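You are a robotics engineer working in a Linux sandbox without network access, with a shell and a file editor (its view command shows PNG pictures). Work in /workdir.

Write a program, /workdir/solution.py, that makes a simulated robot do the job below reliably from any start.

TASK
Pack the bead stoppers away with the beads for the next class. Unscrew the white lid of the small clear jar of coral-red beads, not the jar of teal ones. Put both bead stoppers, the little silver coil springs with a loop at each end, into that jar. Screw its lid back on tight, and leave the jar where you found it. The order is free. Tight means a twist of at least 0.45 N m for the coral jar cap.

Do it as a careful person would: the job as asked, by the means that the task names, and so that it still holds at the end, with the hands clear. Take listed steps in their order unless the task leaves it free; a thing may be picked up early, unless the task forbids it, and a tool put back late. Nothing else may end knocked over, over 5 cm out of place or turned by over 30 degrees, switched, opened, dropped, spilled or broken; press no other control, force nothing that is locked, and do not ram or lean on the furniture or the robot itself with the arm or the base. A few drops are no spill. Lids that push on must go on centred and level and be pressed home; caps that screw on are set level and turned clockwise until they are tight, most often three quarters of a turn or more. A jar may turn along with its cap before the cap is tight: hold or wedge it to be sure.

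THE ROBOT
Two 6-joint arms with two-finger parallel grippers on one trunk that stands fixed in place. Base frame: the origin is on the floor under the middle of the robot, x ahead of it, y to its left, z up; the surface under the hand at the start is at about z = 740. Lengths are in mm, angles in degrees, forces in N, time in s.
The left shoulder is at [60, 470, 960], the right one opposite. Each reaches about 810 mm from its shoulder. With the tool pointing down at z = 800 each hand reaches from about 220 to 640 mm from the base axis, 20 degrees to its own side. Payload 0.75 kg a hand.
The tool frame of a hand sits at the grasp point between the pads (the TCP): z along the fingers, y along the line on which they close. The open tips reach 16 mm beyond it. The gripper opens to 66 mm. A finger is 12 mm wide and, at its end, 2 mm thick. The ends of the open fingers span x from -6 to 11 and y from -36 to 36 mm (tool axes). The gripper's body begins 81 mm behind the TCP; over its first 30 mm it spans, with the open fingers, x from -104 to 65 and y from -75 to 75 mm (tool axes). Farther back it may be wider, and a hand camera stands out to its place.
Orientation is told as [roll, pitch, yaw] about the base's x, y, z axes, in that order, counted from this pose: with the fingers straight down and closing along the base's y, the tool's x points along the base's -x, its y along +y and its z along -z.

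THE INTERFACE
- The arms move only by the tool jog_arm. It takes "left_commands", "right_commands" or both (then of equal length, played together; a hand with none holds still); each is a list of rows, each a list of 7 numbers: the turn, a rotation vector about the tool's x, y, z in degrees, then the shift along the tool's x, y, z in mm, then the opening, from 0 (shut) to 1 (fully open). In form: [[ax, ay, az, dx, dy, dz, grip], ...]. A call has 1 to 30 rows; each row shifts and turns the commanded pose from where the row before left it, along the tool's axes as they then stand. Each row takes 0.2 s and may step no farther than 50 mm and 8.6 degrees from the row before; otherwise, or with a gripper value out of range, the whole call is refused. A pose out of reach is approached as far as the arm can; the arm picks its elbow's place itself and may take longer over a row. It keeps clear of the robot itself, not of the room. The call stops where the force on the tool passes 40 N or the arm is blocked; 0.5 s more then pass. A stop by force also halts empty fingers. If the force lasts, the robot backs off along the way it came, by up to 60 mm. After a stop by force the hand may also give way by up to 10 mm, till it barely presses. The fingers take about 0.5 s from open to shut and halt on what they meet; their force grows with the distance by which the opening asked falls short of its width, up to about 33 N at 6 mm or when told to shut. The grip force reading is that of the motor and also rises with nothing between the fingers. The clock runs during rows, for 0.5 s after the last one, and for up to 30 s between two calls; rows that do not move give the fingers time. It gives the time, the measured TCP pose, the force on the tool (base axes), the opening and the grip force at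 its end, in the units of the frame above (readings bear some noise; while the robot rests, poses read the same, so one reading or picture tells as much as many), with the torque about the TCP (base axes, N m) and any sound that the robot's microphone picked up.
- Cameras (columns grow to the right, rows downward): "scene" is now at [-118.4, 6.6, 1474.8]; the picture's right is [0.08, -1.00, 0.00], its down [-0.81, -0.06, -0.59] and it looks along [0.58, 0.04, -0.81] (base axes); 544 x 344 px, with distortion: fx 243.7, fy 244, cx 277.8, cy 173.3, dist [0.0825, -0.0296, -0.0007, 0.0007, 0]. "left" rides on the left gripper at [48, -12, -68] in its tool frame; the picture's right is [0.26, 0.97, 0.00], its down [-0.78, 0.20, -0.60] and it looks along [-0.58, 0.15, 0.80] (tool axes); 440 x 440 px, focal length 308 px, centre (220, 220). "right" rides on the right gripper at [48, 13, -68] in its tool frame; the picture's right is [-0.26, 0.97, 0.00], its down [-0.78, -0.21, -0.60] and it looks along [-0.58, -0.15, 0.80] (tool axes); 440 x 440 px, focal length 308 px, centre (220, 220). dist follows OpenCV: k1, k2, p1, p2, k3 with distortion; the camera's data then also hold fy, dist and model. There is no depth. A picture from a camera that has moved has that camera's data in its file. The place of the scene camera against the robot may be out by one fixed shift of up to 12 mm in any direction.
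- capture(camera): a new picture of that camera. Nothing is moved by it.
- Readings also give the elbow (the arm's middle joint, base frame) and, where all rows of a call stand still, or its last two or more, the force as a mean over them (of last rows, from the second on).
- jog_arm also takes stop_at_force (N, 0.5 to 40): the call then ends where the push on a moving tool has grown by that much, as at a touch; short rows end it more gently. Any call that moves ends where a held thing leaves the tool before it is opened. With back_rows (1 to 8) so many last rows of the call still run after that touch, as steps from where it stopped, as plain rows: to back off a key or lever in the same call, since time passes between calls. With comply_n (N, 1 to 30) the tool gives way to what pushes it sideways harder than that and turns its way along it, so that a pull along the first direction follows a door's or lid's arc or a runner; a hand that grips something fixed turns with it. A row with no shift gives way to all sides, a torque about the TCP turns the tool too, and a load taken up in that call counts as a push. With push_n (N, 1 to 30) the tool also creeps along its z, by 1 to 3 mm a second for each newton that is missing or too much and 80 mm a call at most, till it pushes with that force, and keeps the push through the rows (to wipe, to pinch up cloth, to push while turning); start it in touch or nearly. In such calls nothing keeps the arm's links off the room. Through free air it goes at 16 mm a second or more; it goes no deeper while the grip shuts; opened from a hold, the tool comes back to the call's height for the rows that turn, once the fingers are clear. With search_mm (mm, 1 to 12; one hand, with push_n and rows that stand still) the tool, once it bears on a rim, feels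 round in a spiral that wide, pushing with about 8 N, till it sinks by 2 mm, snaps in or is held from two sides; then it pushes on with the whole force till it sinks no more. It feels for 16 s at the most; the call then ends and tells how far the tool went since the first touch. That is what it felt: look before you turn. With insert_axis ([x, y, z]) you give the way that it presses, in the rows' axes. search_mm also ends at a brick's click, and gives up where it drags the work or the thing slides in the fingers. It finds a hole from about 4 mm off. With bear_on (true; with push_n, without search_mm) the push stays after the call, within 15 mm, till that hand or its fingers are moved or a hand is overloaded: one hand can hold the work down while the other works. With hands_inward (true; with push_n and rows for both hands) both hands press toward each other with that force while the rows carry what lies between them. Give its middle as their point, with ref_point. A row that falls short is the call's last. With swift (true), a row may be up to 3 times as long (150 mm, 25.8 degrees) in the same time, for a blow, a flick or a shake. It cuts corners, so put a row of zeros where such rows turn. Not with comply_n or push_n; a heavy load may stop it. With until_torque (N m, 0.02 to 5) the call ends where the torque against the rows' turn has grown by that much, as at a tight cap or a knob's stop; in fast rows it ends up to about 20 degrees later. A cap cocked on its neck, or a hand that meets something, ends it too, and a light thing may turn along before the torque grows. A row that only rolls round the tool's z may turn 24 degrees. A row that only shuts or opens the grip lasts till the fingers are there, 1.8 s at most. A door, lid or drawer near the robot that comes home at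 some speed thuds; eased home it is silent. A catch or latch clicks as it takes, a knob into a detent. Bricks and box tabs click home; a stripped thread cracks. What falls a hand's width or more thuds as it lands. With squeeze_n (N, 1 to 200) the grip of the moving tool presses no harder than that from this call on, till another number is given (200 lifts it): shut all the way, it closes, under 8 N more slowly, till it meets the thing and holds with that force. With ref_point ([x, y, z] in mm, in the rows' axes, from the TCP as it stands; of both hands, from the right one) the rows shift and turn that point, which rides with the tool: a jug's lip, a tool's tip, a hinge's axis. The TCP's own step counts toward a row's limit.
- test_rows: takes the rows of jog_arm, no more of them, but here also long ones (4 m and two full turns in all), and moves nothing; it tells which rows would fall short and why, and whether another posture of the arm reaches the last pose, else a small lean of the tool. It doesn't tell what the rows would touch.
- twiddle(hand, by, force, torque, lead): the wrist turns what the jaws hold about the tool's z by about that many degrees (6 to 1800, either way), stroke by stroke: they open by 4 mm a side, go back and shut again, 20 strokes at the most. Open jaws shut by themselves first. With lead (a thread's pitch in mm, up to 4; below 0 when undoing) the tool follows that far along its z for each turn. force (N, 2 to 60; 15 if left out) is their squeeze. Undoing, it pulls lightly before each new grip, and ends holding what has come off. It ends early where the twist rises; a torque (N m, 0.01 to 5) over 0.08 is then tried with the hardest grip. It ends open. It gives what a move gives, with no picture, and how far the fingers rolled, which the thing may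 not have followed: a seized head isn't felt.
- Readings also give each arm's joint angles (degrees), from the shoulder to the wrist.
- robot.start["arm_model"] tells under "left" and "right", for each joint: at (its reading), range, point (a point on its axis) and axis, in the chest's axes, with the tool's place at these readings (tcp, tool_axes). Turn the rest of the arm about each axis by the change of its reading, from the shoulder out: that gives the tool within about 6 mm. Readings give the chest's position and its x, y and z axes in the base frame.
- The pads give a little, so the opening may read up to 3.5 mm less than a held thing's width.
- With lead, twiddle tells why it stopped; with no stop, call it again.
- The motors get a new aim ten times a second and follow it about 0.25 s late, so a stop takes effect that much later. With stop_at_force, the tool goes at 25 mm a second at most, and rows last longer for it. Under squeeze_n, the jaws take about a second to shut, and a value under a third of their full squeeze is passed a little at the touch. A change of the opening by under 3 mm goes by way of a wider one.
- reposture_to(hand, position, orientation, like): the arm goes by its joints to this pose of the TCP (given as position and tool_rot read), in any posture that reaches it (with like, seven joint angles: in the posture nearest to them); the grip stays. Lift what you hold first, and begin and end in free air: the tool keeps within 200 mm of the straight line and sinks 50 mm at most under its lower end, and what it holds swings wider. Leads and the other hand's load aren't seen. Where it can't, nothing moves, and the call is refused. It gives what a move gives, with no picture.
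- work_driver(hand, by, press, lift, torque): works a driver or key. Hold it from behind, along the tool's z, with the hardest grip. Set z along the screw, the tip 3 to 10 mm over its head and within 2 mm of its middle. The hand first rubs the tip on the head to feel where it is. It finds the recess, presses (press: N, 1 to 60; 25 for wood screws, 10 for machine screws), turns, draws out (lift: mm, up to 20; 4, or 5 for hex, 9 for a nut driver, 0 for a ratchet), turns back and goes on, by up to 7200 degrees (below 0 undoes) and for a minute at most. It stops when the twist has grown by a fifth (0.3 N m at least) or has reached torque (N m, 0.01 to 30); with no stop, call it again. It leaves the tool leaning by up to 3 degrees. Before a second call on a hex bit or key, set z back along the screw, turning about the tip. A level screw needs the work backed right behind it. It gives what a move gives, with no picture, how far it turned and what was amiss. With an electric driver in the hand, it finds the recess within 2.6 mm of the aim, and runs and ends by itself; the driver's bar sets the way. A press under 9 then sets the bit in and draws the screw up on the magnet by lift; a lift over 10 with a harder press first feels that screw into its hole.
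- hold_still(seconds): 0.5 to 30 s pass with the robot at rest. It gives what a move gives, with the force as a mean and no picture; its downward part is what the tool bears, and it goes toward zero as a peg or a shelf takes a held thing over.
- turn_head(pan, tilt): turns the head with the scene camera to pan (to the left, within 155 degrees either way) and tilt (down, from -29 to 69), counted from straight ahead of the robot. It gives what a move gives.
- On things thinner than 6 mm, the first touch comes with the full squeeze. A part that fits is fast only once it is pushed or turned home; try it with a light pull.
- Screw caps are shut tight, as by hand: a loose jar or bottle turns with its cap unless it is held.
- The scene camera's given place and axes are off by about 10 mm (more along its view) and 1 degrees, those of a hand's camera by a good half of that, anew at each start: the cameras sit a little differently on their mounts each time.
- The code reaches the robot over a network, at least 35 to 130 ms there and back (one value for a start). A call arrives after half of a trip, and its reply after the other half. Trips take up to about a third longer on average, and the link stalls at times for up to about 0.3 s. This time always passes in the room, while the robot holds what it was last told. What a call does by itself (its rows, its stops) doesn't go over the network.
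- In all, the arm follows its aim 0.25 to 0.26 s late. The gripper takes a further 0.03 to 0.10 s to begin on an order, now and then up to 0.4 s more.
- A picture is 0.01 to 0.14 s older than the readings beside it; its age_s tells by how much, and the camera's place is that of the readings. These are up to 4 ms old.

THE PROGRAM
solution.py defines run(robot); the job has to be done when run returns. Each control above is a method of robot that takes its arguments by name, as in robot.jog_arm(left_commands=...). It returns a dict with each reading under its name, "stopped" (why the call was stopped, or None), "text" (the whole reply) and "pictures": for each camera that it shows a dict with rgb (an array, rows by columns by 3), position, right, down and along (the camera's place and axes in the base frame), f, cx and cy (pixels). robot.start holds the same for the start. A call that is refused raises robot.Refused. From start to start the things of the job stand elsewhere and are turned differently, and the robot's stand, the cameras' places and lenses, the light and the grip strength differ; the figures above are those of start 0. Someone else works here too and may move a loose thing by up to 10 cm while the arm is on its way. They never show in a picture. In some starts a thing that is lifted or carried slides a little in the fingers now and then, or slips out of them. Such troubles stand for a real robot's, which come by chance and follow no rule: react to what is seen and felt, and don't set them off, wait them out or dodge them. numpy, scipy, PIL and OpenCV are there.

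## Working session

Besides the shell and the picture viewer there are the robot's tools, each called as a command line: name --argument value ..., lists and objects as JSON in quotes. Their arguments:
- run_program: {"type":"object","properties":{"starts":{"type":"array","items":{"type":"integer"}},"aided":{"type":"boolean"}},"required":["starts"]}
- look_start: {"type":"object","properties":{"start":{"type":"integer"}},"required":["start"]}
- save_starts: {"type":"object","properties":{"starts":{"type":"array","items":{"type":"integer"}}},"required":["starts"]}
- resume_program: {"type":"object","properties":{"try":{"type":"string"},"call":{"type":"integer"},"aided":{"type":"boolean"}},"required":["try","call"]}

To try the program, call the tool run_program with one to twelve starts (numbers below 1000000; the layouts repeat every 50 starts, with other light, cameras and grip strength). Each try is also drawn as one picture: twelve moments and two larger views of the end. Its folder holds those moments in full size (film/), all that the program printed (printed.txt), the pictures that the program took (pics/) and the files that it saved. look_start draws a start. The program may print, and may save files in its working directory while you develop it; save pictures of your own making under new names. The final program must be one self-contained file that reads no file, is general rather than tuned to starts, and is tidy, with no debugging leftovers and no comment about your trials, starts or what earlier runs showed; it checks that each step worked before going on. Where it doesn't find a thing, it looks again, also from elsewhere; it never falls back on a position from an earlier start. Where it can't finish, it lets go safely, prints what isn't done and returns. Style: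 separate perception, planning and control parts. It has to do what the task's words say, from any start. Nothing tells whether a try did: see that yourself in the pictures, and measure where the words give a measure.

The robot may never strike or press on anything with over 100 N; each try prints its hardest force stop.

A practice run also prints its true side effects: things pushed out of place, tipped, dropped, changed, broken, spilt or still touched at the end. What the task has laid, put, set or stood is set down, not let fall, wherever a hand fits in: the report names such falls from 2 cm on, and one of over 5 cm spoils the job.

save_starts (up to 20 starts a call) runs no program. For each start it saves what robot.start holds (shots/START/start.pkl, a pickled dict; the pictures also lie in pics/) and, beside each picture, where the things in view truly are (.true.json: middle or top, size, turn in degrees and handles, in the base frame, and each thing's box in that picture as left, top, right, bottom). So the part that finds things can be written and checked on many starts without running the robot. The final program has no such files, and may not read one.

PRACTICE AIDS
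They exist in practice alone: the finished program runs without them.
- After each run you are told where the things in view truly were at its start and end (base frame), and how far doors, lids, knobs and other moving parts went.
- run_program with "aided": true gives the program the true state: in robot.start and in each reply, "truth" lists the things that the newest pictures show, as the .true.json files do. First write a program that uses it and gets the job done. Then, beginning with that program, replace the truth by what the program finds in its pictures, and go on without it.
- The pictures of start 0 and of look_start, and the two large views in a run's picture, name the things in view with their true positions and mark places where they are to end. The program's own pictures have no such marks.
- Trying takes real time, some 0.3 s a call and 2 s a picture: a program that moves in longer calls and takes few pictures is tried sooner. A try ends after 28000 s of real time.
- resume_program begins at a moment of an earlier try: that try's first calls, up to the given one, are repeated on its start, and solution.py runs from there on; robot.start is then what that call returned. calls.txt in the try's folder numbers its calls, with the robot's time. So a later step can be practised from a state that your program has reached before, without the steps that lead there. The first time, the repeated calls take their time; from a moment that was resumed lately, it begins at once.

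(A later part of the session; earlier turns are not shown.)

run_program --starts '[35,33,3,5,7,9]' --aided true

```text
start 35: the program ran to its end; ended at 292 s after 184 calls; force stops 0; side effects: none; picture: runs/014_start35/film.png
truly, at the start (base frame, mm): coral bead jar middle [400.0, -200.0, 836.0], turned -90.0 degrees; spring bead stopper middle [364.0, 71.0, 745.0], turned 128.0 degrees; spring bead stopper middle [457.0, -26.0, 745.0], turned 41.0 degrees; coral jar cap middle [400.0, -200.0, 869.0], turned -90.0 degrees; acrylic block middle [400.0, -200.0, 770.0], turned -90.0 degrees; silver band ring middle [550.0, 0.0, 742.0], turned -90.0 degrees; silver signet ring middle [550.0, -40.0, 744.0], turned -90.0 degrees; repair dish middle [590.0, 110.0, 752.0], turned -90.0 degrees
truly, at the end (base frame, mm): coral bead jar middle [399.0, -202.0, 836.0], turned -91.0 degrees; spring bead stopper middle [402.0, -205.0, 835.0], turned 120.0 degrees; spring bead stopper middle [388.0, -204.0, 834.0], turned 92.0 degrees; coral jar cap middle [399.0, -202.0, 869.0], turned -25.0 degrees; acrylic block middle [400.0, -200.0, 770.0], turned -90.0 degrees; silver signet ring middle [550.0, -40.0, 744.0], turned -90.0 degrees; silver band ring middle [550.0, 0.0, 742.0], turned -90.0 degrees; oval resin pendant middle [580.0, -220.0, 742.0], turned -90.0 degrees; round resin pendant middle [580.0, -160.0, 742.0], turned -90.0 degrees; tool drawer middle [454.0, 42.0, 637.0], slid to 0.0 (shut 0.0, open 340.0); silver bangle middle [620.0, -20.0, 743.0], turned -90.0 degrees; repair dish middle [590.0, 110.0, 752.0], turned -90.0 degrees; hand mirror middle [635.0, -365.0, 746.0], turned 0.0 degrees; cleaner start key middle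 [714.0, 44.0, 783.0], slid to -0.0 (shut 0.0, open 2.0); packing drawer middle [454.0, -487.0, 637.0], slid to 0.0 (shut 0.0, open 340.0); bead dish middle [565.0, 260.0, 757.0], turned -90.0 degrees
truly, parts that move: tool drawer slides from 0 (shut) to 340 (open) mm: 0 at the start, 0 to 0 on the way, 0 at the end; cleaner start key slides from 0 (shut) to 2 (open) mm: -0 at the start, -0 to -0 on the way, -0 at the end; packing drawer slides from 0 (shut) to 340 (open) mm: 0 at the start, 0 to 0 on the way, 0 at the end; lamp timer key slides from 0 (shut) to 2 (open) mm: -0 at the start, -0 to -0 on the way, -0 at the end; lamp tray slides from 0 (shut) to 100 (open) mm: 0 at the start, 0 to 0 on the way, 0 at the end; turntable key slides from 0 (shut) to 2 (open) mm: -0 at the start, -0 to -0 on the way, -0 at the end; bead scale tare button slides from 0 (shut) to 2 (open) mm: -0 at the start, -0 to -0 on the way, -0 at the end; 10 dollar key slides from 0 (shut) to 2 (open) mm: -0 at the start, -0 to -0 on the way, -0 at the end
2 of 2 stoppers are in the jar; the lid is tight.

start 33: the program ran to its end; ended at 488 s after 283 calls; force stops 2, the hardest at 40 N; side effects: none; picture: runs/014_start33/film.png
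truly, at the start (base frame, mm): coral bead jar middle [450.0, -200.0, 836.0], turned -90.0 degrees; spring bead stopper middle [356.0, 129.0, 745.0], turned -10.0 degrees; spring bead stopper middle [524.0, 48.0, 745.0], turned 39.0 degrees; coral jar cap middle [450.0, -200.0, 869.0], turned -90.0 degrees; acrylic block middle [450.0, -200.0, 770.0], turned -90.0 degrees; oval resin pendant middle [630.0, -220.0, 742.0], turned -90.0 degrees
truly, at the end (base frame, mm): coral bead jar middle [449.0, -201.0, 836.0], turned -86.0 degrees; spring bead stopper middle [450.0, -208.0, 839.0], turned -56.0 degrees; spring bead stopper middle [455.0, -196.0, 840.0], turned 155.0 degrees; coral jar cap middle [449.0, -201.0, 869.0], turned -19.0 degrees; acrylic block middle [450.0, -200.0, 770.0], turned -90.0 degrees; silver signet ring middle [600.0, -40.0, 744.0], turned -90.0 degrees; oval resin pendant middle [630.0, -220.0, 742.0], turned -90.0 degrees; round resin pendant middle [630.0, -160.0, 742.0], turned -90.0 degrees; silver band ring middle [600.0, 0.0, 742.0], turned -90.0 degrees; tool drawer middle [504.0, 42.0, 637.0], slid to 0.0 (shut 0.0, open 340.0); silver bangle middle [670.0, -20.0, 743.0], turned -90.0 degrees; repair dish middle [640.0, 110.0, 752.0], turned -90.0 degrees; hand mirror middle [685.0, -365.0, 746.0], turned 0.0 degrees; cleaner start key middle [764.0, 44.0, 783.0], slid to -0.0 (shut 0.0, open 2.0); packing drawer middle [504.0, -487.0, 637.0], slid to 0.0 (shut 0.0, open 340.0)
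truly, parts that move: tool drawer slides from 0 (shut) to 340 (open) mm: 0 at the start, 0 to 0 on the way, 0 at the end; cleaner start key slides from 0 (shut) to 2 (open) mm: -0 at the start, -0 to -0 on the way, -0 at the end; packing drawer slides from 0 (shut) to 340 (open) mm: 0 at the start, 0 to 0 on the way, 0 at the end; lamp timer key slides from 0 (shut) to 2 (open) mm: -0 at the start, -0 to -0 on the way, -0 at the end; lamp tray slides from 0 (shut) to 100 (open) mm: 0 at the start, 0 to 0 on the way, 0 at the end; bead scale tare button slides from 0 (shut) to 2 (open) mm: -0 at the start, -0 to -0 on the way, -0 at the end; turntable key slides from 0 (shut) to 2 (open) mm: -0 at the start, -0 to -0 on the way, -0 at the end; turntable plate turns from 0 (shut) to 360 (open) degrees: -0 at the start, -0 to -0 on the way, -0 at the end
2 of 2 stoppers are in the jar; the lid is tight.

start 3: the program ran to its end; ended at 269 s after 164 calls; force stops 1, the hardest at 42 N; side effects: none; picture: runs/014_start3/film.png
truly, at the start (base frame, mm): coral bead jar middle [350.0, -150.0, 836.0], turned -90.0 degrees; spring bead stopper middle [283.0, 146.0, 745.0], turned -80.0 degrees; spring bead stopper middle [382.0, 174.0, 745.0], turned -154.0 degrees; coral jar cap middle [350.0, -150.0, 869.0], turned -90.0 degrees; acrylic block middle [350.0, -150.0, 770.0], turned -90.0 degrees; silver band ring middle [500.0, 50.0, 742.0], turned -90.0 degrees; repair dish middle [540.0, 160.0, 752.0], turned -90.0 degrees; round resin pendant middle [530.0, -110.0, 742.0], turned -90.0 degrees; oval resin pendant middle [530.0, -170.0, 742.0], turned -90.0 degrees; silver signet ring middle [500.0, 10.0, 744.0], turned -90.0 degrees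; bead dish middle [515.0, 310.0, 757.0], turned -90.0 degrees; silver bangle middle [570.0, 30.0, 743.0], turned -90.0 degrees; teal jar cap middle [600.0, 350.0, 809.0], turned -90.0 degrees; cleaner start key middle [664.0, 94.0, 783.0], slid to -0.0 (shut 0.0, open 2.0)
truly, at the end (base frame, mm): coral bead jar middle [352.0, -150.0, 836.0], turned -90.0 degrees; spring bead stopper middle [349.0, -154.0, 835.0], turned -65.0 degrees; spring bead stopper middle [366.0, -146.0, 837.0], turned 112.0 degrees; coral jar cap middle [352.0, -150.0, 869.0], turned -19.0 degrees; acrylic block middle [350.0, -150.0, 770.0], turned -90.0 degrees; oval resin pendant middle [530.0, -170.0, 742.0], turned -90.0 degrees; round resin pendant middle [530.0, -110.0, 742.0], turned -90.0 degrees; silver bangle middle [570.0, 30.0, 743.0], turned -90.0 degrees; repair dish middle [540.0, 160.0, 752.0], turned -90.0 degrees; hand mirror middle [585.0, -315.0, 746.0], turned 0.0 degrees; bead dish middle [515.0, 310.0, 757.0], turned -90.0 degrees
truly, parts that move: cleaner start key slides from 0 (shut) to 2 (open) mm: -0 at the start, -0 to -0 on the way, -0 at the end; turntable key slides from 0 (shut) to 2 (open) mm: -0 at the start, -0 to -0 on the way, -0 at the end; lamp timer key slides from 0 (shut) to 2 (open) mm: -0 at the start, -0 to -0 on the way, -0 at the end; bead scale tare button slides from 0 (shut) to 2 (open) mm: -0 at the start, -0 to -0 on the way, -0 at the end; lamp tray slides from 0 (shut) to 100 (open) mm: 0 at the start, 0 to 0 on the way, 0 at the end; turntable plate turns from 0 (shut) to 360 (open) degrees: -0 at the start, -0 to -0 on the way, -0 at the end
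2 of 2 stoppers are in the jar; the lid is tight.

start 5: the program ran to its end; ended at 284 s after 165 calls; force stops 0; side effects: none; picture: runs/014_start5/film.png
truly, at the start (base frame, mm): coral bead jar middle [350.0, -150.0, 836.0], turned -90.0 degrees; spring bead stopper middle [286.0, 129.0, 745.0], turned -122.0 degrees; spring bead stopper middle [423.0, 85.0, 745.0], turned -12.0 degrees; coral jar cap middle [350.0, -150.0, 869.0], turned -90.0 degrees; acrylic block middle [350.0, -150.0, 770.0], turned -90.0 degrees; silver band ring middle [500.0, 50.0, 742.0], turned -90.0 degrees; silver signet ring middle [500.0, 10.0, 744.0], turned -90.0 degrees; repair dish middle [540.0, 160.0, 752.0], turned -90.0 degrees; silver bangle middle [570.0, 30.0, 743.0], turned -90.0 degrees; round resin pendant middle [530.0, -110.0, 742.0], turned -90.0 degrees; bead dish middle [515.0, 310.0, 757.0], turned -90.0 degrees; oval resin pendant middle [530.0, -170.0, 742.0], turned -90.0 degrees
truly, at the end (base frame, mm): coral bead jar middle [352.0, -149.0, 836.0], turned -90.0 degrees; spring bead stopper middle [356.0, -141.0, 836.0], turned -29.0 degrees; spring bead stopper middle [350.0, -154.0, 835.0], turned -62.0 degrees; coral jar cap middle [352.0, -149.0, 869.0], turned -22.0 degrees; acrylic block middle [350.0, -150.0, 770.0], turned -90.0 degrees; oval resin pendant middle [530.0, -170.0, 742.0], turned -90.0 degrees; round resin pendant middle [530.0, -110.0, 742.0], turned -90.0 degrees; silver bangle middle [570.0, 30.0, 743.0], turned -90.0 degrees; repair dish middle [540.0, 160.0, 752.0], turned -90.0 degrees; hand mirror middle [585.0, -315.0, 746.0], turned 0.0 degrees; bead dish middle [515.0, 310.0, 757.0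], turned -90.0 degrees
truly, parts that move: bead scale tare button slides from 0 (shut) to 2 (open) mm: -0 at the start, -0 to -0 on the way, -0 at the end; 10 dollar key slides from 0 (shut) to 2 (open) mm: -0 at the start, -0 to -0 on the way, -0 at the end; turntable key slides from 0 (shut) to 2 (open) mm: -0 at the start, -0 to -0 on the way, -0 at the end; cleaner start key slides from 0 (shut) to 2 (open) mm: -0 at the start, -0 to -0 on the way, -0 at the end; lamp timer key slides from 0 (shut) to 2 (open) mm: -0 at the start, -0 to -0 on the way, -0 at the end; lamp tray slides from 0 (shut) to 100 (open) mm: 0 at the start, 0 to 0 on the way, 0 at the end; 25 dollar key slides from 0 (shut) to 2 (open) mm: -0 at the start, -0 to -0 on the way, -0 at the end; cleaner lid turns from 0 (shut) to 100 (open) degrees: -0 at the start, -0 to -0 on the way, -0 at the end
2 of 2 stoppers are in the jar; the lid is tight.

start 7: the program ran to its end; ended at 297 s after 173 calls; force stops 0; side effects: none; picture: runs/014_start7/film.png
truly, at the start (base frame, mm): coral bead jar middle [350.0, -100.0, 836.0], turned -90.0 degrees; spring bead stopper middle [342.0, 193.0, 745.0], turned -175.0 degrees; spring bead stopper middle [407.0, 224.0, 745.0], turned -70.0 degrees; coral jar cap middle [350.0, -100.0, 869.0], turned -90.0 degrees; acrylic block middle [350.0, -100.0, 770.0], turned -90.0 degrees; silver band ring middle [500.0, 100.0, 742.0], turned -90.0 degrees; silver signet ring middle [500.0, 60.0, 744.0], turned -90.0 degrees; repair dish middle [540.0, 210.0, 752.0], turned -90.0 degrees; oval resin pendant middle [530.0, -120.0, 742.0], turned -90.0 degrees; round resin pendant middle [530.0, -60.0, 742.0], turned -90.0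 degrees; silver bangle middle [570.0, 80.0, 743.0], turned -90.0 degrees; bead dish middle [515.0, 360.0, 757.0], turned -90.0 degrees; cleaner start key middle [664.0, 144.0, 783.0], slid to -0.0 (shut 0.0, open 2.0); teal jar cap middle [600.0, 400.0, 809.0], turned -90.0 degrees
truly, at the end (base frame, mm): coral bead jar middle [350.0, -101.0, 836.0], turned -90.0 degrees; spring bead stopper middle [353.0, -103.0, 835.0], turned 118.0 degrees; spring bead stopper middle [340.0, -110.0, 835.0], turned -64.0 degrees; coral jar cap middle [350.0, -101.0, 869.0], turned -22.0 degrees; acrylic block middle [350.0, -100.0, 770.0], turned -90.0 degrees; silver signet ring middle [500.0, 60.0, 744.0], turned -90.0 degrees; oval resin pendant middle [530.0, -120.0, 742.0], turned -90.0 degrees; round resin pendant middle [530.0, -60.0, 742.0], turned -90.0 degrees; silver bangle middle [570.0, 80.0, 743.0], turned -90.0 degrees; repair dish middle [540.0, 210.0, 752.0], turned -90.0 degrees; hand mirror middle [585.0, -265.0, 746.0], turned 0.0 degrees; bead dish middle [515.0, 360.0, 757.0], turned -90.0 degrees
truly, parts that move: cleaner start key slides from 0 (shut) to 2 (open) mm: -0 at the start, -0 to -0 on the way, -0 at the end; bead scale tare button slides from 0 (shut) to 2 (open) mm: -0 at the start, -0 to -0 on the way, -0 at the end; turntable key slides from 0 (shut) to 2 (open) mm: -0 at the start, -0 to -0 on the way, -0 at the end; 25 dollar key slides from 0 (shut) to 2 (open) mm: -0 at the start, -0 to -0 on the way, -0 at the end; lamp timer key slides from 0 (shut) to 2 (open) mm: -0 at the start, -0 to -0 on the way, -0 at the end; 10 dollar key slides from 0 (shut) to 2 (open) mm: -0 at the start, -0 to -0 on the way, -0 at the end; 50 dollar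 key slides from 0 (shut) to 2 (open) mm: -0 at the start, -0 to -0 on the way, -0 at the end; lamp tray slides from 0 (shut) to 100 (open) mm: 0 at the start, 0 to 0 on the way, 0 at the end
2 of 2 stoppers are in the jar; the lid is tight.

start 9: the program ran to its end; ended at 265 s after 158 calls; force stops 0; side effects: none; picture: runs/014_start9/film.png
truly, at the start (base frame, mm): coral bead jar middle [400.0, -150.0, 836.0], turned -90.0 degrees; spring bead stopper middle [373.0, 159.0, 745.0], turned -7.0 degrees; spring bead stopper middle [455.0, 160.0, 745.0], turned -15.0 degrees; coral jar cap middle [400.0, -150.0, 869.0], turned -90.0 degrees; acrylic block middle [400.0, -150.0, 770.0], turned -90.0 degrees; silver band ring middle [550.0, 50.0, 742.0], turned -90.0 degrees; silver signet ring middle [550.0, 10.0, 744.0], turned -90.0 degrees; repair dish middle [590.0, 160.0, 752.0], turned -90.0 degrees
truly, at the end (base frame, mm): coral bead jar middle [401.0, -150.0, 836.0], turned -90.0 degrees; spring bead stopper middle [398.0, -141.0, 835.0], turned 104.0 degrees; spring bead stopper middle [404.0, -161.0, 845.0], turned -71.0 degrees; coral jar cap middle [401.0, -150.0, 869.0], turned -27.0 degrees; acrylic block middle [400.0, -150.0, 770.0], turned -90.0 degrees; oval resin pendant middle [580.0, -170.0, 742.0], turned -90.0 degrees; round resin pendant middle [580.0, -110.0, 742.0], turned -90.0 degrees; tool drawer middle [454.0, 92.0, 637.0], slid to 0.0 (shut 0.0, open 340.0); silver bangle middle [620.0, 30.0, 743.0], turned -90.0 degrees; repair dish middle [590.0, 160.0, 752.0], turned -90.0 degrees; hand mirror middle [635.0, -315.0, 746.0], turned 0.0 degrees; packing drawer middle [454.0, -437.0,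 637.0], slid to 0.0 (shut 0.0, open 340.0); bead dish middle [565.0, 310.0, 757.0], turned -90.0 degrees
truly, parts that move: packing drawer slides from 0 (shut) to 340 (open) mm: 0 at the start, 0 to 0 on the way, 0 at the end; tool drawer slides from 0 (shut) to 340 (open) mm: 0 at the start, 0 to 0 on the way, 0 at the end; cleaner start key slides from 0 (shut) to 2 (open) mm: -0 at the start, -0 to -0 on the way, -0 at the end; bead scale tare button slides from 0 (shut) to 2 (open) mm: -0 at the start, -0 to -0 on the way, -0 at the end; lamp timer key slides from 0 (shut) to 2 (open) mm: -0 at the start, -0 to -0 on the way, -0 at the end; lamp tray slides from 0 (shut) to 100 (open) mm: 0 at the start, 0 to 0 on the way, 0 at the end; reader OK key slides from 0 (shut) to 2 (open) mm: -0 at the start, -0 to -0 on the way, -0 at the end; turntable key slides from 0 (shut) to 2 (open) mm: -0 at the start, -0 to -0 on the way, -0 at the end
2 of 2 stoppers are in the jar; the lid is tight.
```

```bash
cd /workdir; cat > dev/ev.sh <<'E'
#!/bin/sh
# events of a run
for d in /workdir/runs/$1_start*; do echo "== ${d##*/}"; grep -E '!!|##|RAISED|FAILED|track None|lid_lies_at False|regrip| shift|put_in False|tighten|pick  op|metal' $d/trace.txt | grep -v 'torque grew' | sed -E 's/; the commanded.* F/ F/; s/ op .* v/ v/' | awk '/ metal /{m=m" "int($3); next} {print} END{print "metal" m}' | cut -c1-${2:-190}; done
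E
chmod +x dev/ev.sh; dev/ev.sh 014
```

```text
== 014_start3
   !! left 166.3 stopped in row 1 (left hand): the force on the tool passed its limit at 42 N (the readings F[2.6, -2.2, -0.6] T[-0.08, -0.13, 0.0] q[ 43.9  35.6 100.2  -6.4  43.5  72.5]
   ## left opening 17.3 -> 14.1 at 168.3 pos [382.9, 181.5, 779.1]
255 tighten 0.66 v34  
metal 8 159 214
== 014_start33
46 shift  v6  
   ## left opening 52.3 -> 51.6 at 130.8 pos [429.9, -183.7, 847.2]
   track None None v28
220 pick  v28  ead jar[438, -193, 836]y-86t0 jar cap[531, -416, 907]y-153t1
   !! left 247.5 stopped in row 8 (left hand): the held thing left the tool F[-10.2, 12.1, -4.9] T[-0.32, -0.08, -0.05] q[52.  44.9 50.4  0.4 66.9 84.2]
   ## left opening 14.5 -> 0.0 at 247.5 pos [437.0, -14.4, 912.6]
   ## sound 247.5 ['heard: thud, thud']
249 pick  v32  ead jar[438, -193, 836]y-86t0 jar cap[531, -416, 907]y-153t1 stopper[411, 99, 748]y-21t90
   l settle<1.4 n4 miss[ 1.4 -1.2  4.1] q[43.6 79.6] FAILED
   !! left 290.5 stopped in row 5 (left hand): the force on the tool passed its limit at 40 N (the readings F[6.5, -7.9, 3.5] T[0.16, 0.14, -0.08] q[ 47.8  43.6  79.5  -1.4  52.3 168.6]
299 pick  v39  ead jar[438, -193, 836]y-86t0 jar cap[531, -416, 907]y-153t1 stopper[417, 99, 748]y48t90
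   !! left 328.9 stopped in row 5 (left hand): the force on the tool passed its limit at 40 N (the readings F[-8.9, 10.0, 13.2] T[-0.21, -0.04, -0.17] q[48.4 47.6 75.  -1.1 56.2 78.6]
   track None None v42
336 pick  v42  ead jar[438, -193, 836]y-86t0 jar cap[531, -416, 907]y-153t1 stopper[419, 94, 745]y48t0
453 tighten 0.62 v54  
480 shift  v58  
metal 227 350 519
== 014_start35
256 tighten 0.63 v34  
284 shift  v38  
metal 139 299 486
== 014_start5
269 tighten 0.63 v37  
metal 25 245 417
== 014_start7
   !! left 179.8 stopped in row 7 (left hand): the held thing left the tool F[-2.3, 1.9, 0.0] T[-0.12, -0.28, -0.04] q[ 35.4  29.6 104.7   1.8  43.5 -35. ]
   ## left opening 13.8 -> 0.0 at 179.8 pos [401.6, 221.5, 782.3]
184 pick  v26  ead jar[351, -101, 836]y-90t0 jar cap[499, -294, 907]y-154t1 stopper[354, -103, 836]y117t27 stopper[405, 224, 745]y-70t0
283 tighten 0.64 v38  
metal 17 168 392
== 014_start9
251 tighten 0.62 v33  
metal 13 90 149
```

```bash
cd /workdir && ls -la . src dev && wc -l src/* && cat build.sh && cat src/10_head.py src/20_perception.py
```

```text
.:
total 120
drwxr-xr-x 10 agent agent  4096 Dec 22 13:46 .
drwxr-xr-x 22 root  root   4096 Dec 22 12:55 ..
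drwxr-xr-x  2 agent agent  4096 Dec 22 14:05 __pycache__
-rwxr-xr-x  1 agent agent   194 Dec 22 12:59 build.sh
drwxr-xr-x  2 agent agent  4096 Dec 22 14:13 dev
-rw-r--r--  1 agent agent   716 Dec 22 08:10 lay.py
drwxr-xr-x  2 agent agent  4096 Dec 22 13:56 pics
drwxr-xr-x 29 agent agent  4096 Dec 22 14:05 runs
drwxr-xr-x 42 agent agent  4096 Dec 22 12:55 shots
-rw-r--r--  1 agent agent 70567 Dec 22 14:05 solution.py
drwxr-xr-x  2 agent agent  4096 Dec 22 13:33 src
drwxr-xr-x  2 agent agent  4096 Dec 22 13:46 src_v1
drwxr-xr-x  3 agent agent  4096 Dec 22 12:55 start0

dev:
total 280
drwxr-xr-x  2 agent agent   4096 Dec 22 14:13 .
drwxr-xr-x 10 agent agent   4096 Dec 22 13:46 ..
-rw-r--r--  1 agent agent  13333 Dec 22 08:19 cams.pkl
-rw-r--r--  1 agent agent    943 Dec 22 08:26 crops.py
-rw-r--r--  1 agent agent   1172 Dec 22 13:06 dbg.py
-rwxr-xr-x  1 agent agent    378 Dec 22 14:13 ev.sh
-rw-r--r--  1 agent agent   2321 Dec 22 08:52 exp1.py
-rw-r--r--  1 agent agent   6496 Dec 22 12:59 exp2.py
-rw-r--r--  1 agent agent   1378 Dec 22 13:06 exp3.py
-rw-r--r--  1 agent agent   1209 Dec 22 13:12 exp4.py
-rw-r--r--  1 agent agent   1273 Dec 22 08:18 fingerfit.py
-rw-r--r--  1 agent agent   2997 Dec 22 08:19 fingerfit2.py
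-rw-r--r--  1 agent agent   1268 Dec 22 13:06 lib.py
-rw-r--r--  1 agent agent    739 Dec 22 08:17 mont.py
-rw-r--r--  1 agent agent   1549 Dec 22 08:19 pnp.py
-rw-r--r--  1 agent agent   3050 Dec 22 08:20 probe_lib.py
-rw-r--r--  1 agent agent 110528 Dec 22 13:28 st_rows.npy
-rw-r--r--  1 agent agent    385 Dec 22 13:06 t1.py
-rw-r--r--  1 agent agent    833 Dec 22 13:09 t2.py
-rw-r--r--  1 agent agent    839 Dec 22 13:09 t3.py
-rw-r--r--  1 agent agent    653 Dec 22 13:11 t4.py
-rw-r--r--  1 agent agent    688 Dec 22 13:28 t5.py
-rw-r--r--  1 agent agent    891 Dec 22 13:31 t6.py
-rw-r--r--  1 agent agent    381 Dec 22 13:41 t_a.py
-rw-r--r--  1 agent agent   1321 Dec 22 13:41 t_b.py
-rw-r--r--  1 agent agent    800 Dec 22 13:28 t_bead.py
-rw-r--r--  1 agent agent   1584 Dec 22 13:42 t_c.py
-rw-r--r--  1 agent agent   1570 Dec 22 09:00 t_cap.py
-rw-r--r--  1 agent agent    967 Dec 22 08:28 t_cap2.py
-rw-r--r--  1 agent agent    894 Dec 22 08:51 t_cap3.py
-rw-r--r--  1 agent agent    490 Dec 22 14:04 t_d.py
-rw-r--r--  1 agent agent    901 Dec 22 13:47 t_e.py
-rw-r--r--  1 agent agent   2195 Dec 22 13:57 t_id.py
-rw-r--r--  1 agent agent    952 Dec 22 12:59 t_plan.py
-rw-r--r--  1 agent agent    991 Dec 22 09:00 t_st.py
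-rw-r--r--  1 agent agent   1576 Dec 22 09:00 t_st2.py
-rw-r--r--  1 agent agent   1281 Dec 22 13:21 t_st3.py
-rw-r--r--  1 agent agent    732 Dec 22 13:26 t_st4.py
-rw-r--r--  1 agent agent   3140 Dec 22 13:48 trace.py
-rw-r--r--  1 agent agent    588 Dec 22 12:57 vw.py

src:
total 84
drwxr-xr-x  2 agent agent  4096 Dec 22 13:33 .
drwxr-xr-x 10 agent agent  4096 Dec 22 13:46 ..
-rw-r--r--  1 agent agent  6497 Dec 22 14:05 10_head.py
-rw-r--r--  1 agent agent 15151 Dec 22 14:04 20_perception.py
-rw-r--r--  1 agent agent  5273 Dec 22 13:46 25_stoppers.py
-rw-r--r--  1 agent agent  6889 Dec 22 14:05 30_planning.py
-rw-r--r--  1 agent agent  9191 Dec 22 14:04 40_control.py
-rw-r--r--  1 agent agent 23254 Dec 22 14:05 50_task.py
  162 src/10_head.py
  304 src/20_perception.py
   93 src/25_stoppers.py
  135 src/30_planning.py
  198 src/40_control.py
  521 src/50_task.py
 1413 total
#!/bin/sh
cd /workdir; cat src/10_head.py src/20_perception.py src/25_stoppers.py src/30_planning.py src/40_control.py "$@" > solution.py; python3 -m py_compile solution.py && wc -l solution.py
"""Put the two bead stoppers into the jar of coral beads and screw its lid back on.

The left hand holds the jar from the side while the right hand turns the lid from above. The right hand keeps the lid
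while the left one fetches the stoppers. Lengths are in mm, angles in degrees.
"""
import itertools

import cv2
import numpy as np
from scipy.ndimage import map_coordinates
from scipy.optimize import least_squares
from scipy.spatial.transform import Rotation

# The things of the job
TABLE_Z = 740.0
LID_RADIUS, LID_HEIGHT, LID_BEVEL = 28.5, 11.4, 0.6
JAR_RADIUS, JAR_HEIGHT, MOUTH_RADIUS = 28.0, 72.0, 22.5
RIM_OVER_LID = 2.5                      # heights on the jar count from the middle of the closed lid
BEADS_RADIUS, BEADS_UNDER_LID = 24.5, 53.0
BLOCK_SIZE = 60.0                       # the cube on which the jar stands
LID_Z = TABLE_Z + BLOCK_SIZE + JAR_HEIGHT - RIM_OVER_LID
COIL_LENGTH, COIL_RADIUS = 13.5, 4.7
LOOP_ALONG, LOOP_ACROSS, LOOP_RADII = 12.15, 3.3, (5.45, 7.6)

# The gripper, in its tool frame
FULL_OPENING = 66.0
TIP_Z = 16.0
TIP_NEAR_X, TIP_FAR_X, TIP_THICKNESS = 7.5, -2.25, 2.25
NEAR_SLOPE, FAR_SLOPE, OUTER_SLOPE, INNER_SLOPE = 0.214, 0.342, 0.407, 0.091
PAD_X = (TIP_NEAR_X + TIP_FAR_X) / 2

UP = np.array([0.0, 0.0, 1.0])
FINGERS_DOWN = np.diag([-1.0, 1.0, -1.0])


class Failure(Exception):
    """A step of the job could not be done."""


# ---------------------------------------------------------------------------------------------------------------------
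# Geometry
# ---------------------------------------------------------------------------------------------------------------------

def unit(v):
    return v / np.linalg.norm(v, axis=-1, keepdims=True)


def turn(rotation_vector):
    return Rotation.from_rotvec(rotation_vector, degrees=True).as_matrix()


def turn_vector(matrix):
    return Rotation.from_matrix(matrix).as_rotvec(degrees=True)


def attitude(roll, pitch, yaw):
    return Rotation.from_euler("xyz", [roll, pitch, yaw], degrees=True).as_matrix() @ FINGERS_DOWN


def angle_between(a, b):
    return np.degrees(np.arctan2(np.linalg.norm(np.cross(a, b)), np.dot(a, b)))


def turn_onto(a, b):
    """The smallest rotation that takes direction a to direction b."""
    normal = np.cross(a, b)
    return turn(normal / (np.linalg.norm(normal) + 1e-12) * angle_between(a, b))


def bearing(v):
    return np.degrees(np.arctan2(v[1], v[0]))


def wrapped(angle, period=360.0):
    return (angle + period / 2) % period - period / 2


class Pose:
    """A place p and axes R (as columns)."""

    def __init__(self, p, R):
        self.p, self.R = np.array(p, float), np.array(R, float)

    def __matmul__(self, other):
        return Pose(self.outward(other.p), self.R @ other.R)

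    def inverse(self):
        return Pose(-self.R.T @ self.p, self.R.T)

    def outward(self, points):
        return np.asarray(points, float) @ self.R.T + self.p

    def inward(self, points):
        return (np.asarray(points, float) - self.p) @ self.R

    def shifted(self, shift):
        return Pose(self.p + shift, self.R)

    def advanced(self, distance):
        return self.shifted(self.R[:, 2] * distance)

    def rolled(self, angle):
        return Pose(self.p, self.R @ turn(UP * angle))

    @classmethod
    def placing(cls, local_point, target, R):
        """The pose with axes R that has its local_point at target."""
        return cls(target - R @ np.asarray(local_point, float), R)


class Kinematics:
    """Forward and inverse kinematics of one arm, from the robot's own description."""

    TURN_WEIGHT = 3.0                   # mm that count as much as one degree
    FOREARM_WEIGHT = np.array([0, 0, 0, 0.2, 0, 0])     # keeps the forearm from whirling when the wrist is straight

    def __init__(self, start, side):
        model = start["arm_model"][side]
        chest = Pose(start["chest position"], np.array(start["chest axes"]).T)
        self.moving = [i for i, (low, high) in enumerate(model["range"]) if high > low]
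        self.zero = np.array(model["at"])[self.moving]
        self.limits = np.array(model["range"])[self.moving]
        self.points = chest.outward(np.array(model["point"])[self.moving])
        self.axes = unit(np.array(model["axis"])[self.moving] @ chest.R.T)
        self.tool = chest @ Pose(model["tcp"], turn(turn_vector(np.array(model["tool_axes"]).T)))
        self.shoulder, elbow, wrist = self.points[[1, 2, 4]]
        self.arm_length = np.linalg.norm(elbow - self.shoulder) + np.linalg.norm(wrist - elbow)
        self.hand_length = np.linalg.norm(self.tool.p - wrist)

    def forward(self, joints):
        return self._pose_and_jacobian(joints)[0]

    def _pose_and_jacobian(self, joints):
        link, points, axes = Pose(np.zeros(3), np.eye(3)), [], []
        for point, axis, R in zip(self.points, self.axes, turn(self.axes * (joints - self.zero)[:, None])):
            points.append(link.outward(point))
            axes.append(link.R @ axis)
            link = link @ Pose(point - R @ point, R)
        pose, axes = link @ self.tool, np.array(axes)
        return pose, np.vstack([np.radians(np.cross(axes, pose.p - np.array(points))).T, self.TURN_WEIGHT * axes.T])

    def inverse(self, target, seed):
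        """The joint angles for target that are nearest to seed."""
        joints = np.array(seed, float)
        for _ in range(80):
            pose, jacobian = self._pose_and_jacobian(joints)
            error = np.r_[target.p - pose.p, self.TURN_WEIGHT * turn_vector(target.R @ pose.R.T)]
            step = np.linalg.solve(jacobian.T @ jacobian + np.diag(self.FOREARM_WEIGHT ** 2 + 0.05),
                                   jacobian.T @ error - self.FOREARM_WEIGHT ** 2 * joints)
            joints += step * min(1.0, 12 / (np.abs(step).max() + 1e-9))
            if np.abs(step).max() < 0.003:
                break
        return joints

    def posture(self, target):
        """The joint angles for target with the elbow up and the forearm unrolled."""
        waist = self.zero[0] + self.axes[0][2] * wrapped(
            bearing(target.p - self.shoulder) - bearing(self.points[4] - self.shoulder))
        seeds = ([waist, 35, 90, 0, wrist, roll] for wrist, roll in itertools.product((60, -50), (0, 110, -110)))
        found = [self.inverse(target, seed) for seed in seeds]
        found = [np.r_[q[:3], wrapped(q[3:])] for q in found]
        return min(found, key=lambda q: abs(q[3]) + 20 * np.linalg.norm(self.forward(q).p - target.p) + 500 * (q[2] < 12))


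# ---------------------------------------------------------------------------------------------------------------------
# Perception
# ---------------------------------------------------------------------------------------------------------------------

def stated_camera(picture):
    return Pose(picture["position"], turn(turn_vector(np.array([picture[k] for k in ("right", "down", "along")]).T)))


class View:
    """A picture with its camera's pose and, for a hand camera, the tool's pose and opening."""

    def __init__(self, picture, camera, tool=None, opening=None):
        self.rgb = np.asarray(picture["rgb"], np.float32)
        self.camera, self.tool, self.opening = camera, tool, opening
        self.focal = np.array([picture["f"], picture.get("fy", picture["f"])])
        self.centre = np.array([picture["cx"], picture["cy"]]) - 0.5
        self.distortion = picture.get("dist")
        self.size = np.array(self.rgb.shape[1::-1])

    def project(self, points):
        local = self.camera.inward(points)
        return self.centre + self.focal * local[..., :2] / np.maximum(local[..., 2:], 1.0)

    def ray(self, pixel):
        plane = (np.asarray(pixel, float) - self.centre) / self.focal
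        if self.distortion is not None:
            plane = cv2.undistortPoints(plane.reshape(1, 1, 2), np.eye(3), np.asarray(self.distortion)).ravel()
        return self.camera.R @ np.r_[plane, 1.0]

    def at_height(self, pixel, z):
        ray = self.ray(pixel)
        return self.camera.p + ray * (z - self.camera.p[2]) / min(ray[2], -1e-6)

    def depth(self, point):
        return self.camera.inward(point)[2]

    def clear_mask(self, margin=4):
        """True at the pixels that are off the picture's border and not covered by the own fingers."""
        hidden = np.ones(self.rgb.shape[:2], np.uint8)
        hidden[1:-1, 1:-1] = 0
        if self.tool is not None:
            for side in (-1, 1):
                corners = self.project(self.tool.outward(finger_corners(self.opening, side)))
                cv2.fillConvexPoly(hidden, cv2.convexHull(np.clip(corners, -9000, 9000).round().astype(np.int32)), 1)
        return cv2.dilate(hidden, np.ones((2 * margin + 1,) * 2, np.uint8)) == 0


def sample(image, pixels):
    """The image's values at (column, row) places, interpolated."""
    if image.ndim == 3:
        return np.stack([sample(image[..., c], pixels) for c in range(image.shape[2])], -1)
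    return map_coordinates(image, [pixels[..., 1], pixels[..., 0]], order=1, mode="constant")


def blurred(image, sigma):
    return cv2.GaussianBlur(image.astype(np.float32), (0, 0), sigma)


def locate_edges(image, pixels, normals, reach):
    """The strongest edge within reach along each normal, and its step across two pixels."""
    offsets = np.arange(-reach - 1, reach + 1.01, 0.25)
    profile = sample(image, pixels[:, None] + offsets[None, :, None] * normals[:, None])
    step = profile[:, 8:] - profile[:, :-8]
    step = np.linalg.norm(step, axis=2) if image.ndim == 3 else step
    offsets = offsets[4:-4]
    peak = (step * (1 - 0.3 * (offsets / reach) ** 2)).argmax(1)
    strength = step[np.arange(len(peak)), peak]
    weight = np.clip(step - 0.7 * strength[:, None], 0, None) * (np.abs(offsets - offsets[peak, None]) < 2)
    return pixels + normals * ((weight @ offsets) / (weight.sum(1) + 1e-9))[:, None], strength


# --- The hand cameras' mounts ----------------------------------------------------------------------------------------

def finger_section(opening, side, back):
    """Corners of a finger's cross-section, that far back from its tip: near outer, near inner, far inner, far outer."""
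    near, far = TIP_NEAR_X + NEAR_SLOPE * back, TIP_FAR_X - FAR_SLOPE * back
    inner, outer = opening / 2 + INNER_SLOPE * back, opening / 2 + TIP_THICKNESS + OUTER_SLOPE * back
    z = TIP_Z - back
    return np.array([[near, side * outer, z], [near, side * inner, z], [far, side * inner, z], [far, side * outer, z]])


def finger_corners(opening, side):
    return np.vstack([finger_section(opening, side, back) for back in (0, 62)])


def finger_outline(opening, count):
    """Points along the three outline edges of each fingertip, and the side of the finger of each edge."""
    along = np.linspace(0.12, 0.88, count)[:, None]
    edges, sides = [], []
    for side in (-1, 1):
        tip, middle, base = (finger_section(opening, side, back) for back in (0, 22, 35))
        for a, b in ((middle[0], tip[0]), (tip[1], tip[2]), (tip[2], base[2])):
            edges.append(a + along * (b - a))
            sides.append(side)
    return np.array(edges), np.array(sides)


def calibrate_mount(picture, stated_mount, opening):
    """The camera's pose in the tool frame, fitted to the outline of the open fingers; None if they don't show."""
    view = View(picture, stated_mount)
    grey = view.rgb.mean(2)
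    edges, sides = finger_outline(opening, 10)

    def mount(x):
        return Pose(stated_mount.p + x[:3], turn(x[3:]) @ stated_mount.R)

    def outline(x):
        view.camera = mount(x)
        pixels = view.project(edges)
        normals = unit(pixels[:, -1] - pixels[:, 0])[:, ::-1] * [-1, 1] * sides[:, None]
        return pixels.reshape(-1, 2), np.repeat(normals, edges.shape[1], 0)

    normals = outline(np.zeros(6))[1][::3]
    darkness = blurred(grey < 0.5 * np.percentile(grey, 75), 2.5)
    shifts = np.array(list(itertools.product(np.arange(-21, 22, 1.5), repeat=3)))
    pixels = view.project(edges.reshape(-1, 3)[::3] - shifts[:, None])
    contrast = sample(darkness, pixels - 4 * normals) - sample(darkness, pixels + 4 * normals)
    x = np.r_[shifts[contrast.mean(1).argmax()], 0, 0, 0]
    for reach in (9, 5, 3, 3):
        pixels, normals = outline(x)
        found, strength = locate_edges(grey, pixels, normals, reach)
        seen = (strength > 20) & np.all((pixels > 4) & (pixels < view.size - 5), 1)

        def misses(x):
            pixels, normals = outline(x)
            return ((pixels - found) * normals).sum(1)

        x = least_squares(lambda x: np.r_[misses(x)[seen] / 0.3, x[:3] / 6, x[3:] / 0.4], x, loss="soft_l1").x
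    return mount(x) if np.mean(seen & (np.abs(misses(x)) < 0.8)) > 0.75 else None


# --- The jar and its lid ---------------------------------------------------------------------------------------------

def coral_mask(view):
    rgb = blurred(view.rgb, 0.8)
    red, green, blue = np.log(rgb + 8).transpose(2, 0, 1)
    return (red - green - 0.9 * np.abs(green - blue) > 0.13) & (rgb[..., 0] > 40) & view.clear_mask(1)


def coral_patches(view, z):
    """The coral patches that have about the size of a jar's beads, as place at height z and pixels; likeliest first."""
    mask = cv2.morphologyEx(coral_mask(view).astype(np.uint8), cv2.MORPH_CLOSE, np.ones((5, 5), np.uint8))
    count, labels, stats, centres = cv2.connectedComponentsWithStats(mask)
    patches = []
    for label in range(1, count):
        area, point = stats[label, cv2.CC_STAT_AREA], view.at_height(centres[label], z)
        share = area * (view.depth(point) / view.focal[0]) ** 2 / (np.pi * JAR_RADIUS ** 2)
        if area >= 8 and 0.08 < share < 2.0 and view.ray(centres[label])[2] < -0.2:
            patches.append((abs(np.log(share / 0.7)), point, np.argwhere(labels == label)[:, ::-1]))
    return [patch[1:] for patch in sorted(patches, key=lambda patch: patch[0])]


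def nearest_beads(view, guess):
    """The middle of the largest coral patch, as far from the camera as the guess; the guess if there is none."""
    count, _, stats, centres = cv2.connectedComponentsWithStats((blurred(coral_mask(view), 4) > 0.5).astype(np.uint8))
    if count < 2:
        return guess
    return view.camera.p + view.ray(centres[1 + stats[1:, cv2.CC_STAT_AREA].argmax()]) * view.depth(guess)


def ring(radius, count=48):
    angles = np.linspace(0, 2 * np.pi, count, endpoint=False)
    return radius * np.c_[np.cos(angles), np.sin(angles), np.zeros(count)]


def locate_beads(view, guess, spread):
    """The middle of the beads, at the guess's height, from the sides and the foot of their patch; None if unseen."""
    near = [patch for patch in coral_patches(view, guess[2]) if np.linalg.norm(patch[0] - guess) < spread]
    if not near:
        return None
    start, pixels = max(near, key=lambda patch: len(patch[1]))
    down = bearing(view.project(start - UP * 10) - view.project(start))
    angles = np.radians(down + np.arange(-100, 101, 10))
    directions = np.array([np.cos(angles), np.sin(angles)])
    column = np.vstack([ring(BEADS_RADIUS) + UP * height for height in (-9, 7)])

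    def misses(shift):
        return (view.project(column + start + [*shift, 0]) @ directions).max(0) - (pixels @ directions).max(0)

    fit = least_squares(misses, [0, 0], loss="soft_l1")
    scatter = np.median(np.abs(fit.fun)) * view.depth(start) / view.focal[0]
    return start + [*fit.x, 0] if scatter < 3 else None


def metal_area(view, beads):
    """How many square mm within the open jar are grey, unlike the beads and the wood behind them."""
    def covered(radius):
        hull = view.project(np.vstack([ring(radius) + beads + UP * height for height in (8, 40)]))
        mask = np.zeros(view.rgb.shape[:2], np.uint8)
        return cv2.fillConvexPoly(mask, cv2.convexHull(hull.round().astype(np.int32)), 1) > 0

    greyness = (view.rgb[..., 2] + 8) / (view.rgb[..., 0] + 8)
    clear = view.clear_mask()
    wood = np.median(greyness[covered(JAR_RADIUS + 30) & ~covered(JAR_RADIUS + 8) & clear])
    grey = covered(BEADS_RADIUS - 1) & clear & (greyness > wood + 0.5 * (1 - wood))
    return grey.sum() * (view.depth(beads + UP * 20) / view.focal[0]) ** 2


class Lid:
    """The lid's middle and its axis (out of its top), with the share of its outline that the picture confirmed."""

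    def __init__(self, centre, axis=UP, support=0.0):
        self.centre, self.axis, self.support = np.array(centre, float), unit(np.array(axis, float)), support

    def rims(self):
        circle = ring(1.0, 120) @ turn_onto(UP, self.axis).T
        top = LID_HEIGHT / 2
        profile = ((LID_RADIUS, -top), (LID_RADIUS, top - LID_BEVEL), (LID_RADIUS - LID_BEVEL, top))
        return np.vstack([self.centre + radius * circle + height * self.axis for radius, height in profile])

    def outline(self, view, count=90):
        """Evenly spread pixels along the lid's silhouette, and their outward normals."""
        hull = cv2.convexHull(view.project(self.rims()).astype(np.float32))[:, 0].astype(float)
        hull = np.vstack([hull, hull[:1]])
        length = np.r_[0, np.cumsum(np.linalg.norm(np.diff(hull, axis=0), axis=1))]
        spots = (np.arange(count) + 0.5) * length[-1] / count
        pixels = np.c_[np.interp(spots, length, hull[:, 0]), np.interp(spots, length, hull[:, 1])]
        normals = unit(np.diff(hull, axis=0)[np.searchsorted(length, spots) - 1])[:, ::-1] * [1, -1]
        return pixels, normals * np.sign(((pixels - pixels.mean(0)) * normals).sum(1, keepdims=True))

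    def seen_from(self, pose):
        return Lid(pose.inward(self.centre), pose.R.T @ self.axis, self.support)

    def carried_by(self, pose):
        return Lid(pose.outward(self.centre), pose.R @ self.axis, self.support)


def search_lid(view, guess, spread):
    """For each distance, the place within spread of the guess where the lid's silhouette meets the most edges; the
    best first."""
    depth = view.depth(guess.centre)
    radius = int(min(spread * view.focal[0] / depth, 200)) + 2
    smooth = blurred(view.rgb, 1.5)
    across, down = (cv2.Sobel(smooth, cv2.CV_32F, dx, 1 - dx) / 8 for dx in (1, 0))
    clear = view.clear_mask() & (smooth.min(2) > 40)
    directions = np.arange(12) * np.pi / 12
    pad = 2 * radius + 2
    maps = []
    for a in directions:
        normal = np.linalg.norm(np.cos(a) * across + np.sin(a) * down, axis=2)
        tangent = np.linalg.norm(np.cos(a) * down - np.sin(a) * across, axis=2)
        maps.append(np.pad(np.where(clear, np.clip((normal - tangent) / 7, -0.2, 1), 0.25), pad, constant_values=0.2))
    middle = view.project(guess.centre)
    places = []
    step = max(0.01, 1.5 * depth / (LID_RADIUS * view.focal[0]))
    for scale in np.exp(np.arange(-1, 1.001, step * depth / spread) * spread / depth):
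        pixels, normals = Lid(view.camera.p + (guess.centre - view.camera.p) * scale, guess.axis).outline(view, 60)
        bins = np.round(np.arctan2(normals[:, 1], normals[:, 0]) / np.pi * 12).astype(int) % 12
        votes = np.zeros((2 * radius + 1,) * 2, np.float32)
        corners = np.clip(pixels.round(), -radius - 1, view.size + radius).astype(int) + pad - radius
        for (column, row), k in zip(corners, bins):
            votes += maps[k][row:row + 2 * radius + 1, column:column + 2 * radius + 1]
        shift = np.array(np.unravel_index(votes.argmax(), votes.shape)[::-1]) - radius
        places.append((votes.max(), view.camera.p + view.ray(middle + shift) * depth * scale))
    return [Lid(centre, guess.axis) for _, centre in sorted(places, key=lambda place: -place[0])]


def refine_lid(view, guess, tilt_spread):
    """The lid's pose fitted to the edges near the guess's silhouette."""
    clear = view.clear_mask().astype(np.float32)
    sideways = turn_onto(UP, guess.axis)[:, :2]

    def lid(x):
        return Lid(guess.centre + x[:3], turn(sideways @ x[3:]) @ guess.axis)

    x = np.zeros(5)
    for reach in (6, 4, 3, 2):
        pixels, normals = lid(x).outline(view)
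        found, strength = locate_edges(view.rgb, pixels, normals, reach)
        visible = sample(clear, pixels) > 0.9
        seen = visible & (strength > 10)
        if seen.sum() < 20:
            return Lid(guess.centre, guess.axis)

        def misses(x):
            return (view.project(lid(x).rims()) @ normals.T).max(0) - (found * normals).sum(1)

        x = least_squares(lambda x: np.r_[misses(x)[seen] / (0.12 * reach), x[:3] / 30, x[3:] / tilt_spread], x,
                          loss="cauchy").x
    fitted = lid(x)
    fitted.support = np.sum(seen & (np.abs(misses(x)) < 0.9)) / max(visible.sum(), 45)
    return fitted


def is_white(view, lid):
    """Whether what lies within the lid's silhouette is pale and nearly colourless."""
    pixels, _ = lid.outline(view, 30)
    inner = np.vstack([pixels.mean(0) + share * (pixels - pixels.mean(0)) for share in (0.5, 0.85)])
    colours = sample(view.rgb, inner[sample(view.clear_mask().astype(np.float32), inner) > 0.9])
    return len(colours) > 10 and np.percentile(colours.min(1) / (colours.max(1) + 1), 80) > 0.68


def find_lid(view, guess, spread, tilt_spread=5.0):
    """The white lid within spread of the guess, or None."""
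    if view.depth(guess.centre) < 40:
        return None
    if spread > 15:
        guess, spread = search_lid(view, guess, spread)[0], 8
    fits = [refine_lid(view, start, tilt_spread) for start in search_lid(view, guess, spread)[:3] + [guess]]
    lid = refine_lid(view, max(fits, key=lambda fit: fit.support), tilt_spread)
    from_below = (view.camera.p - lid.centre) @ lid.axis < 0
    return lid if lid.support > 0.6 and (from_below or is_white(view, lid)) else None
```

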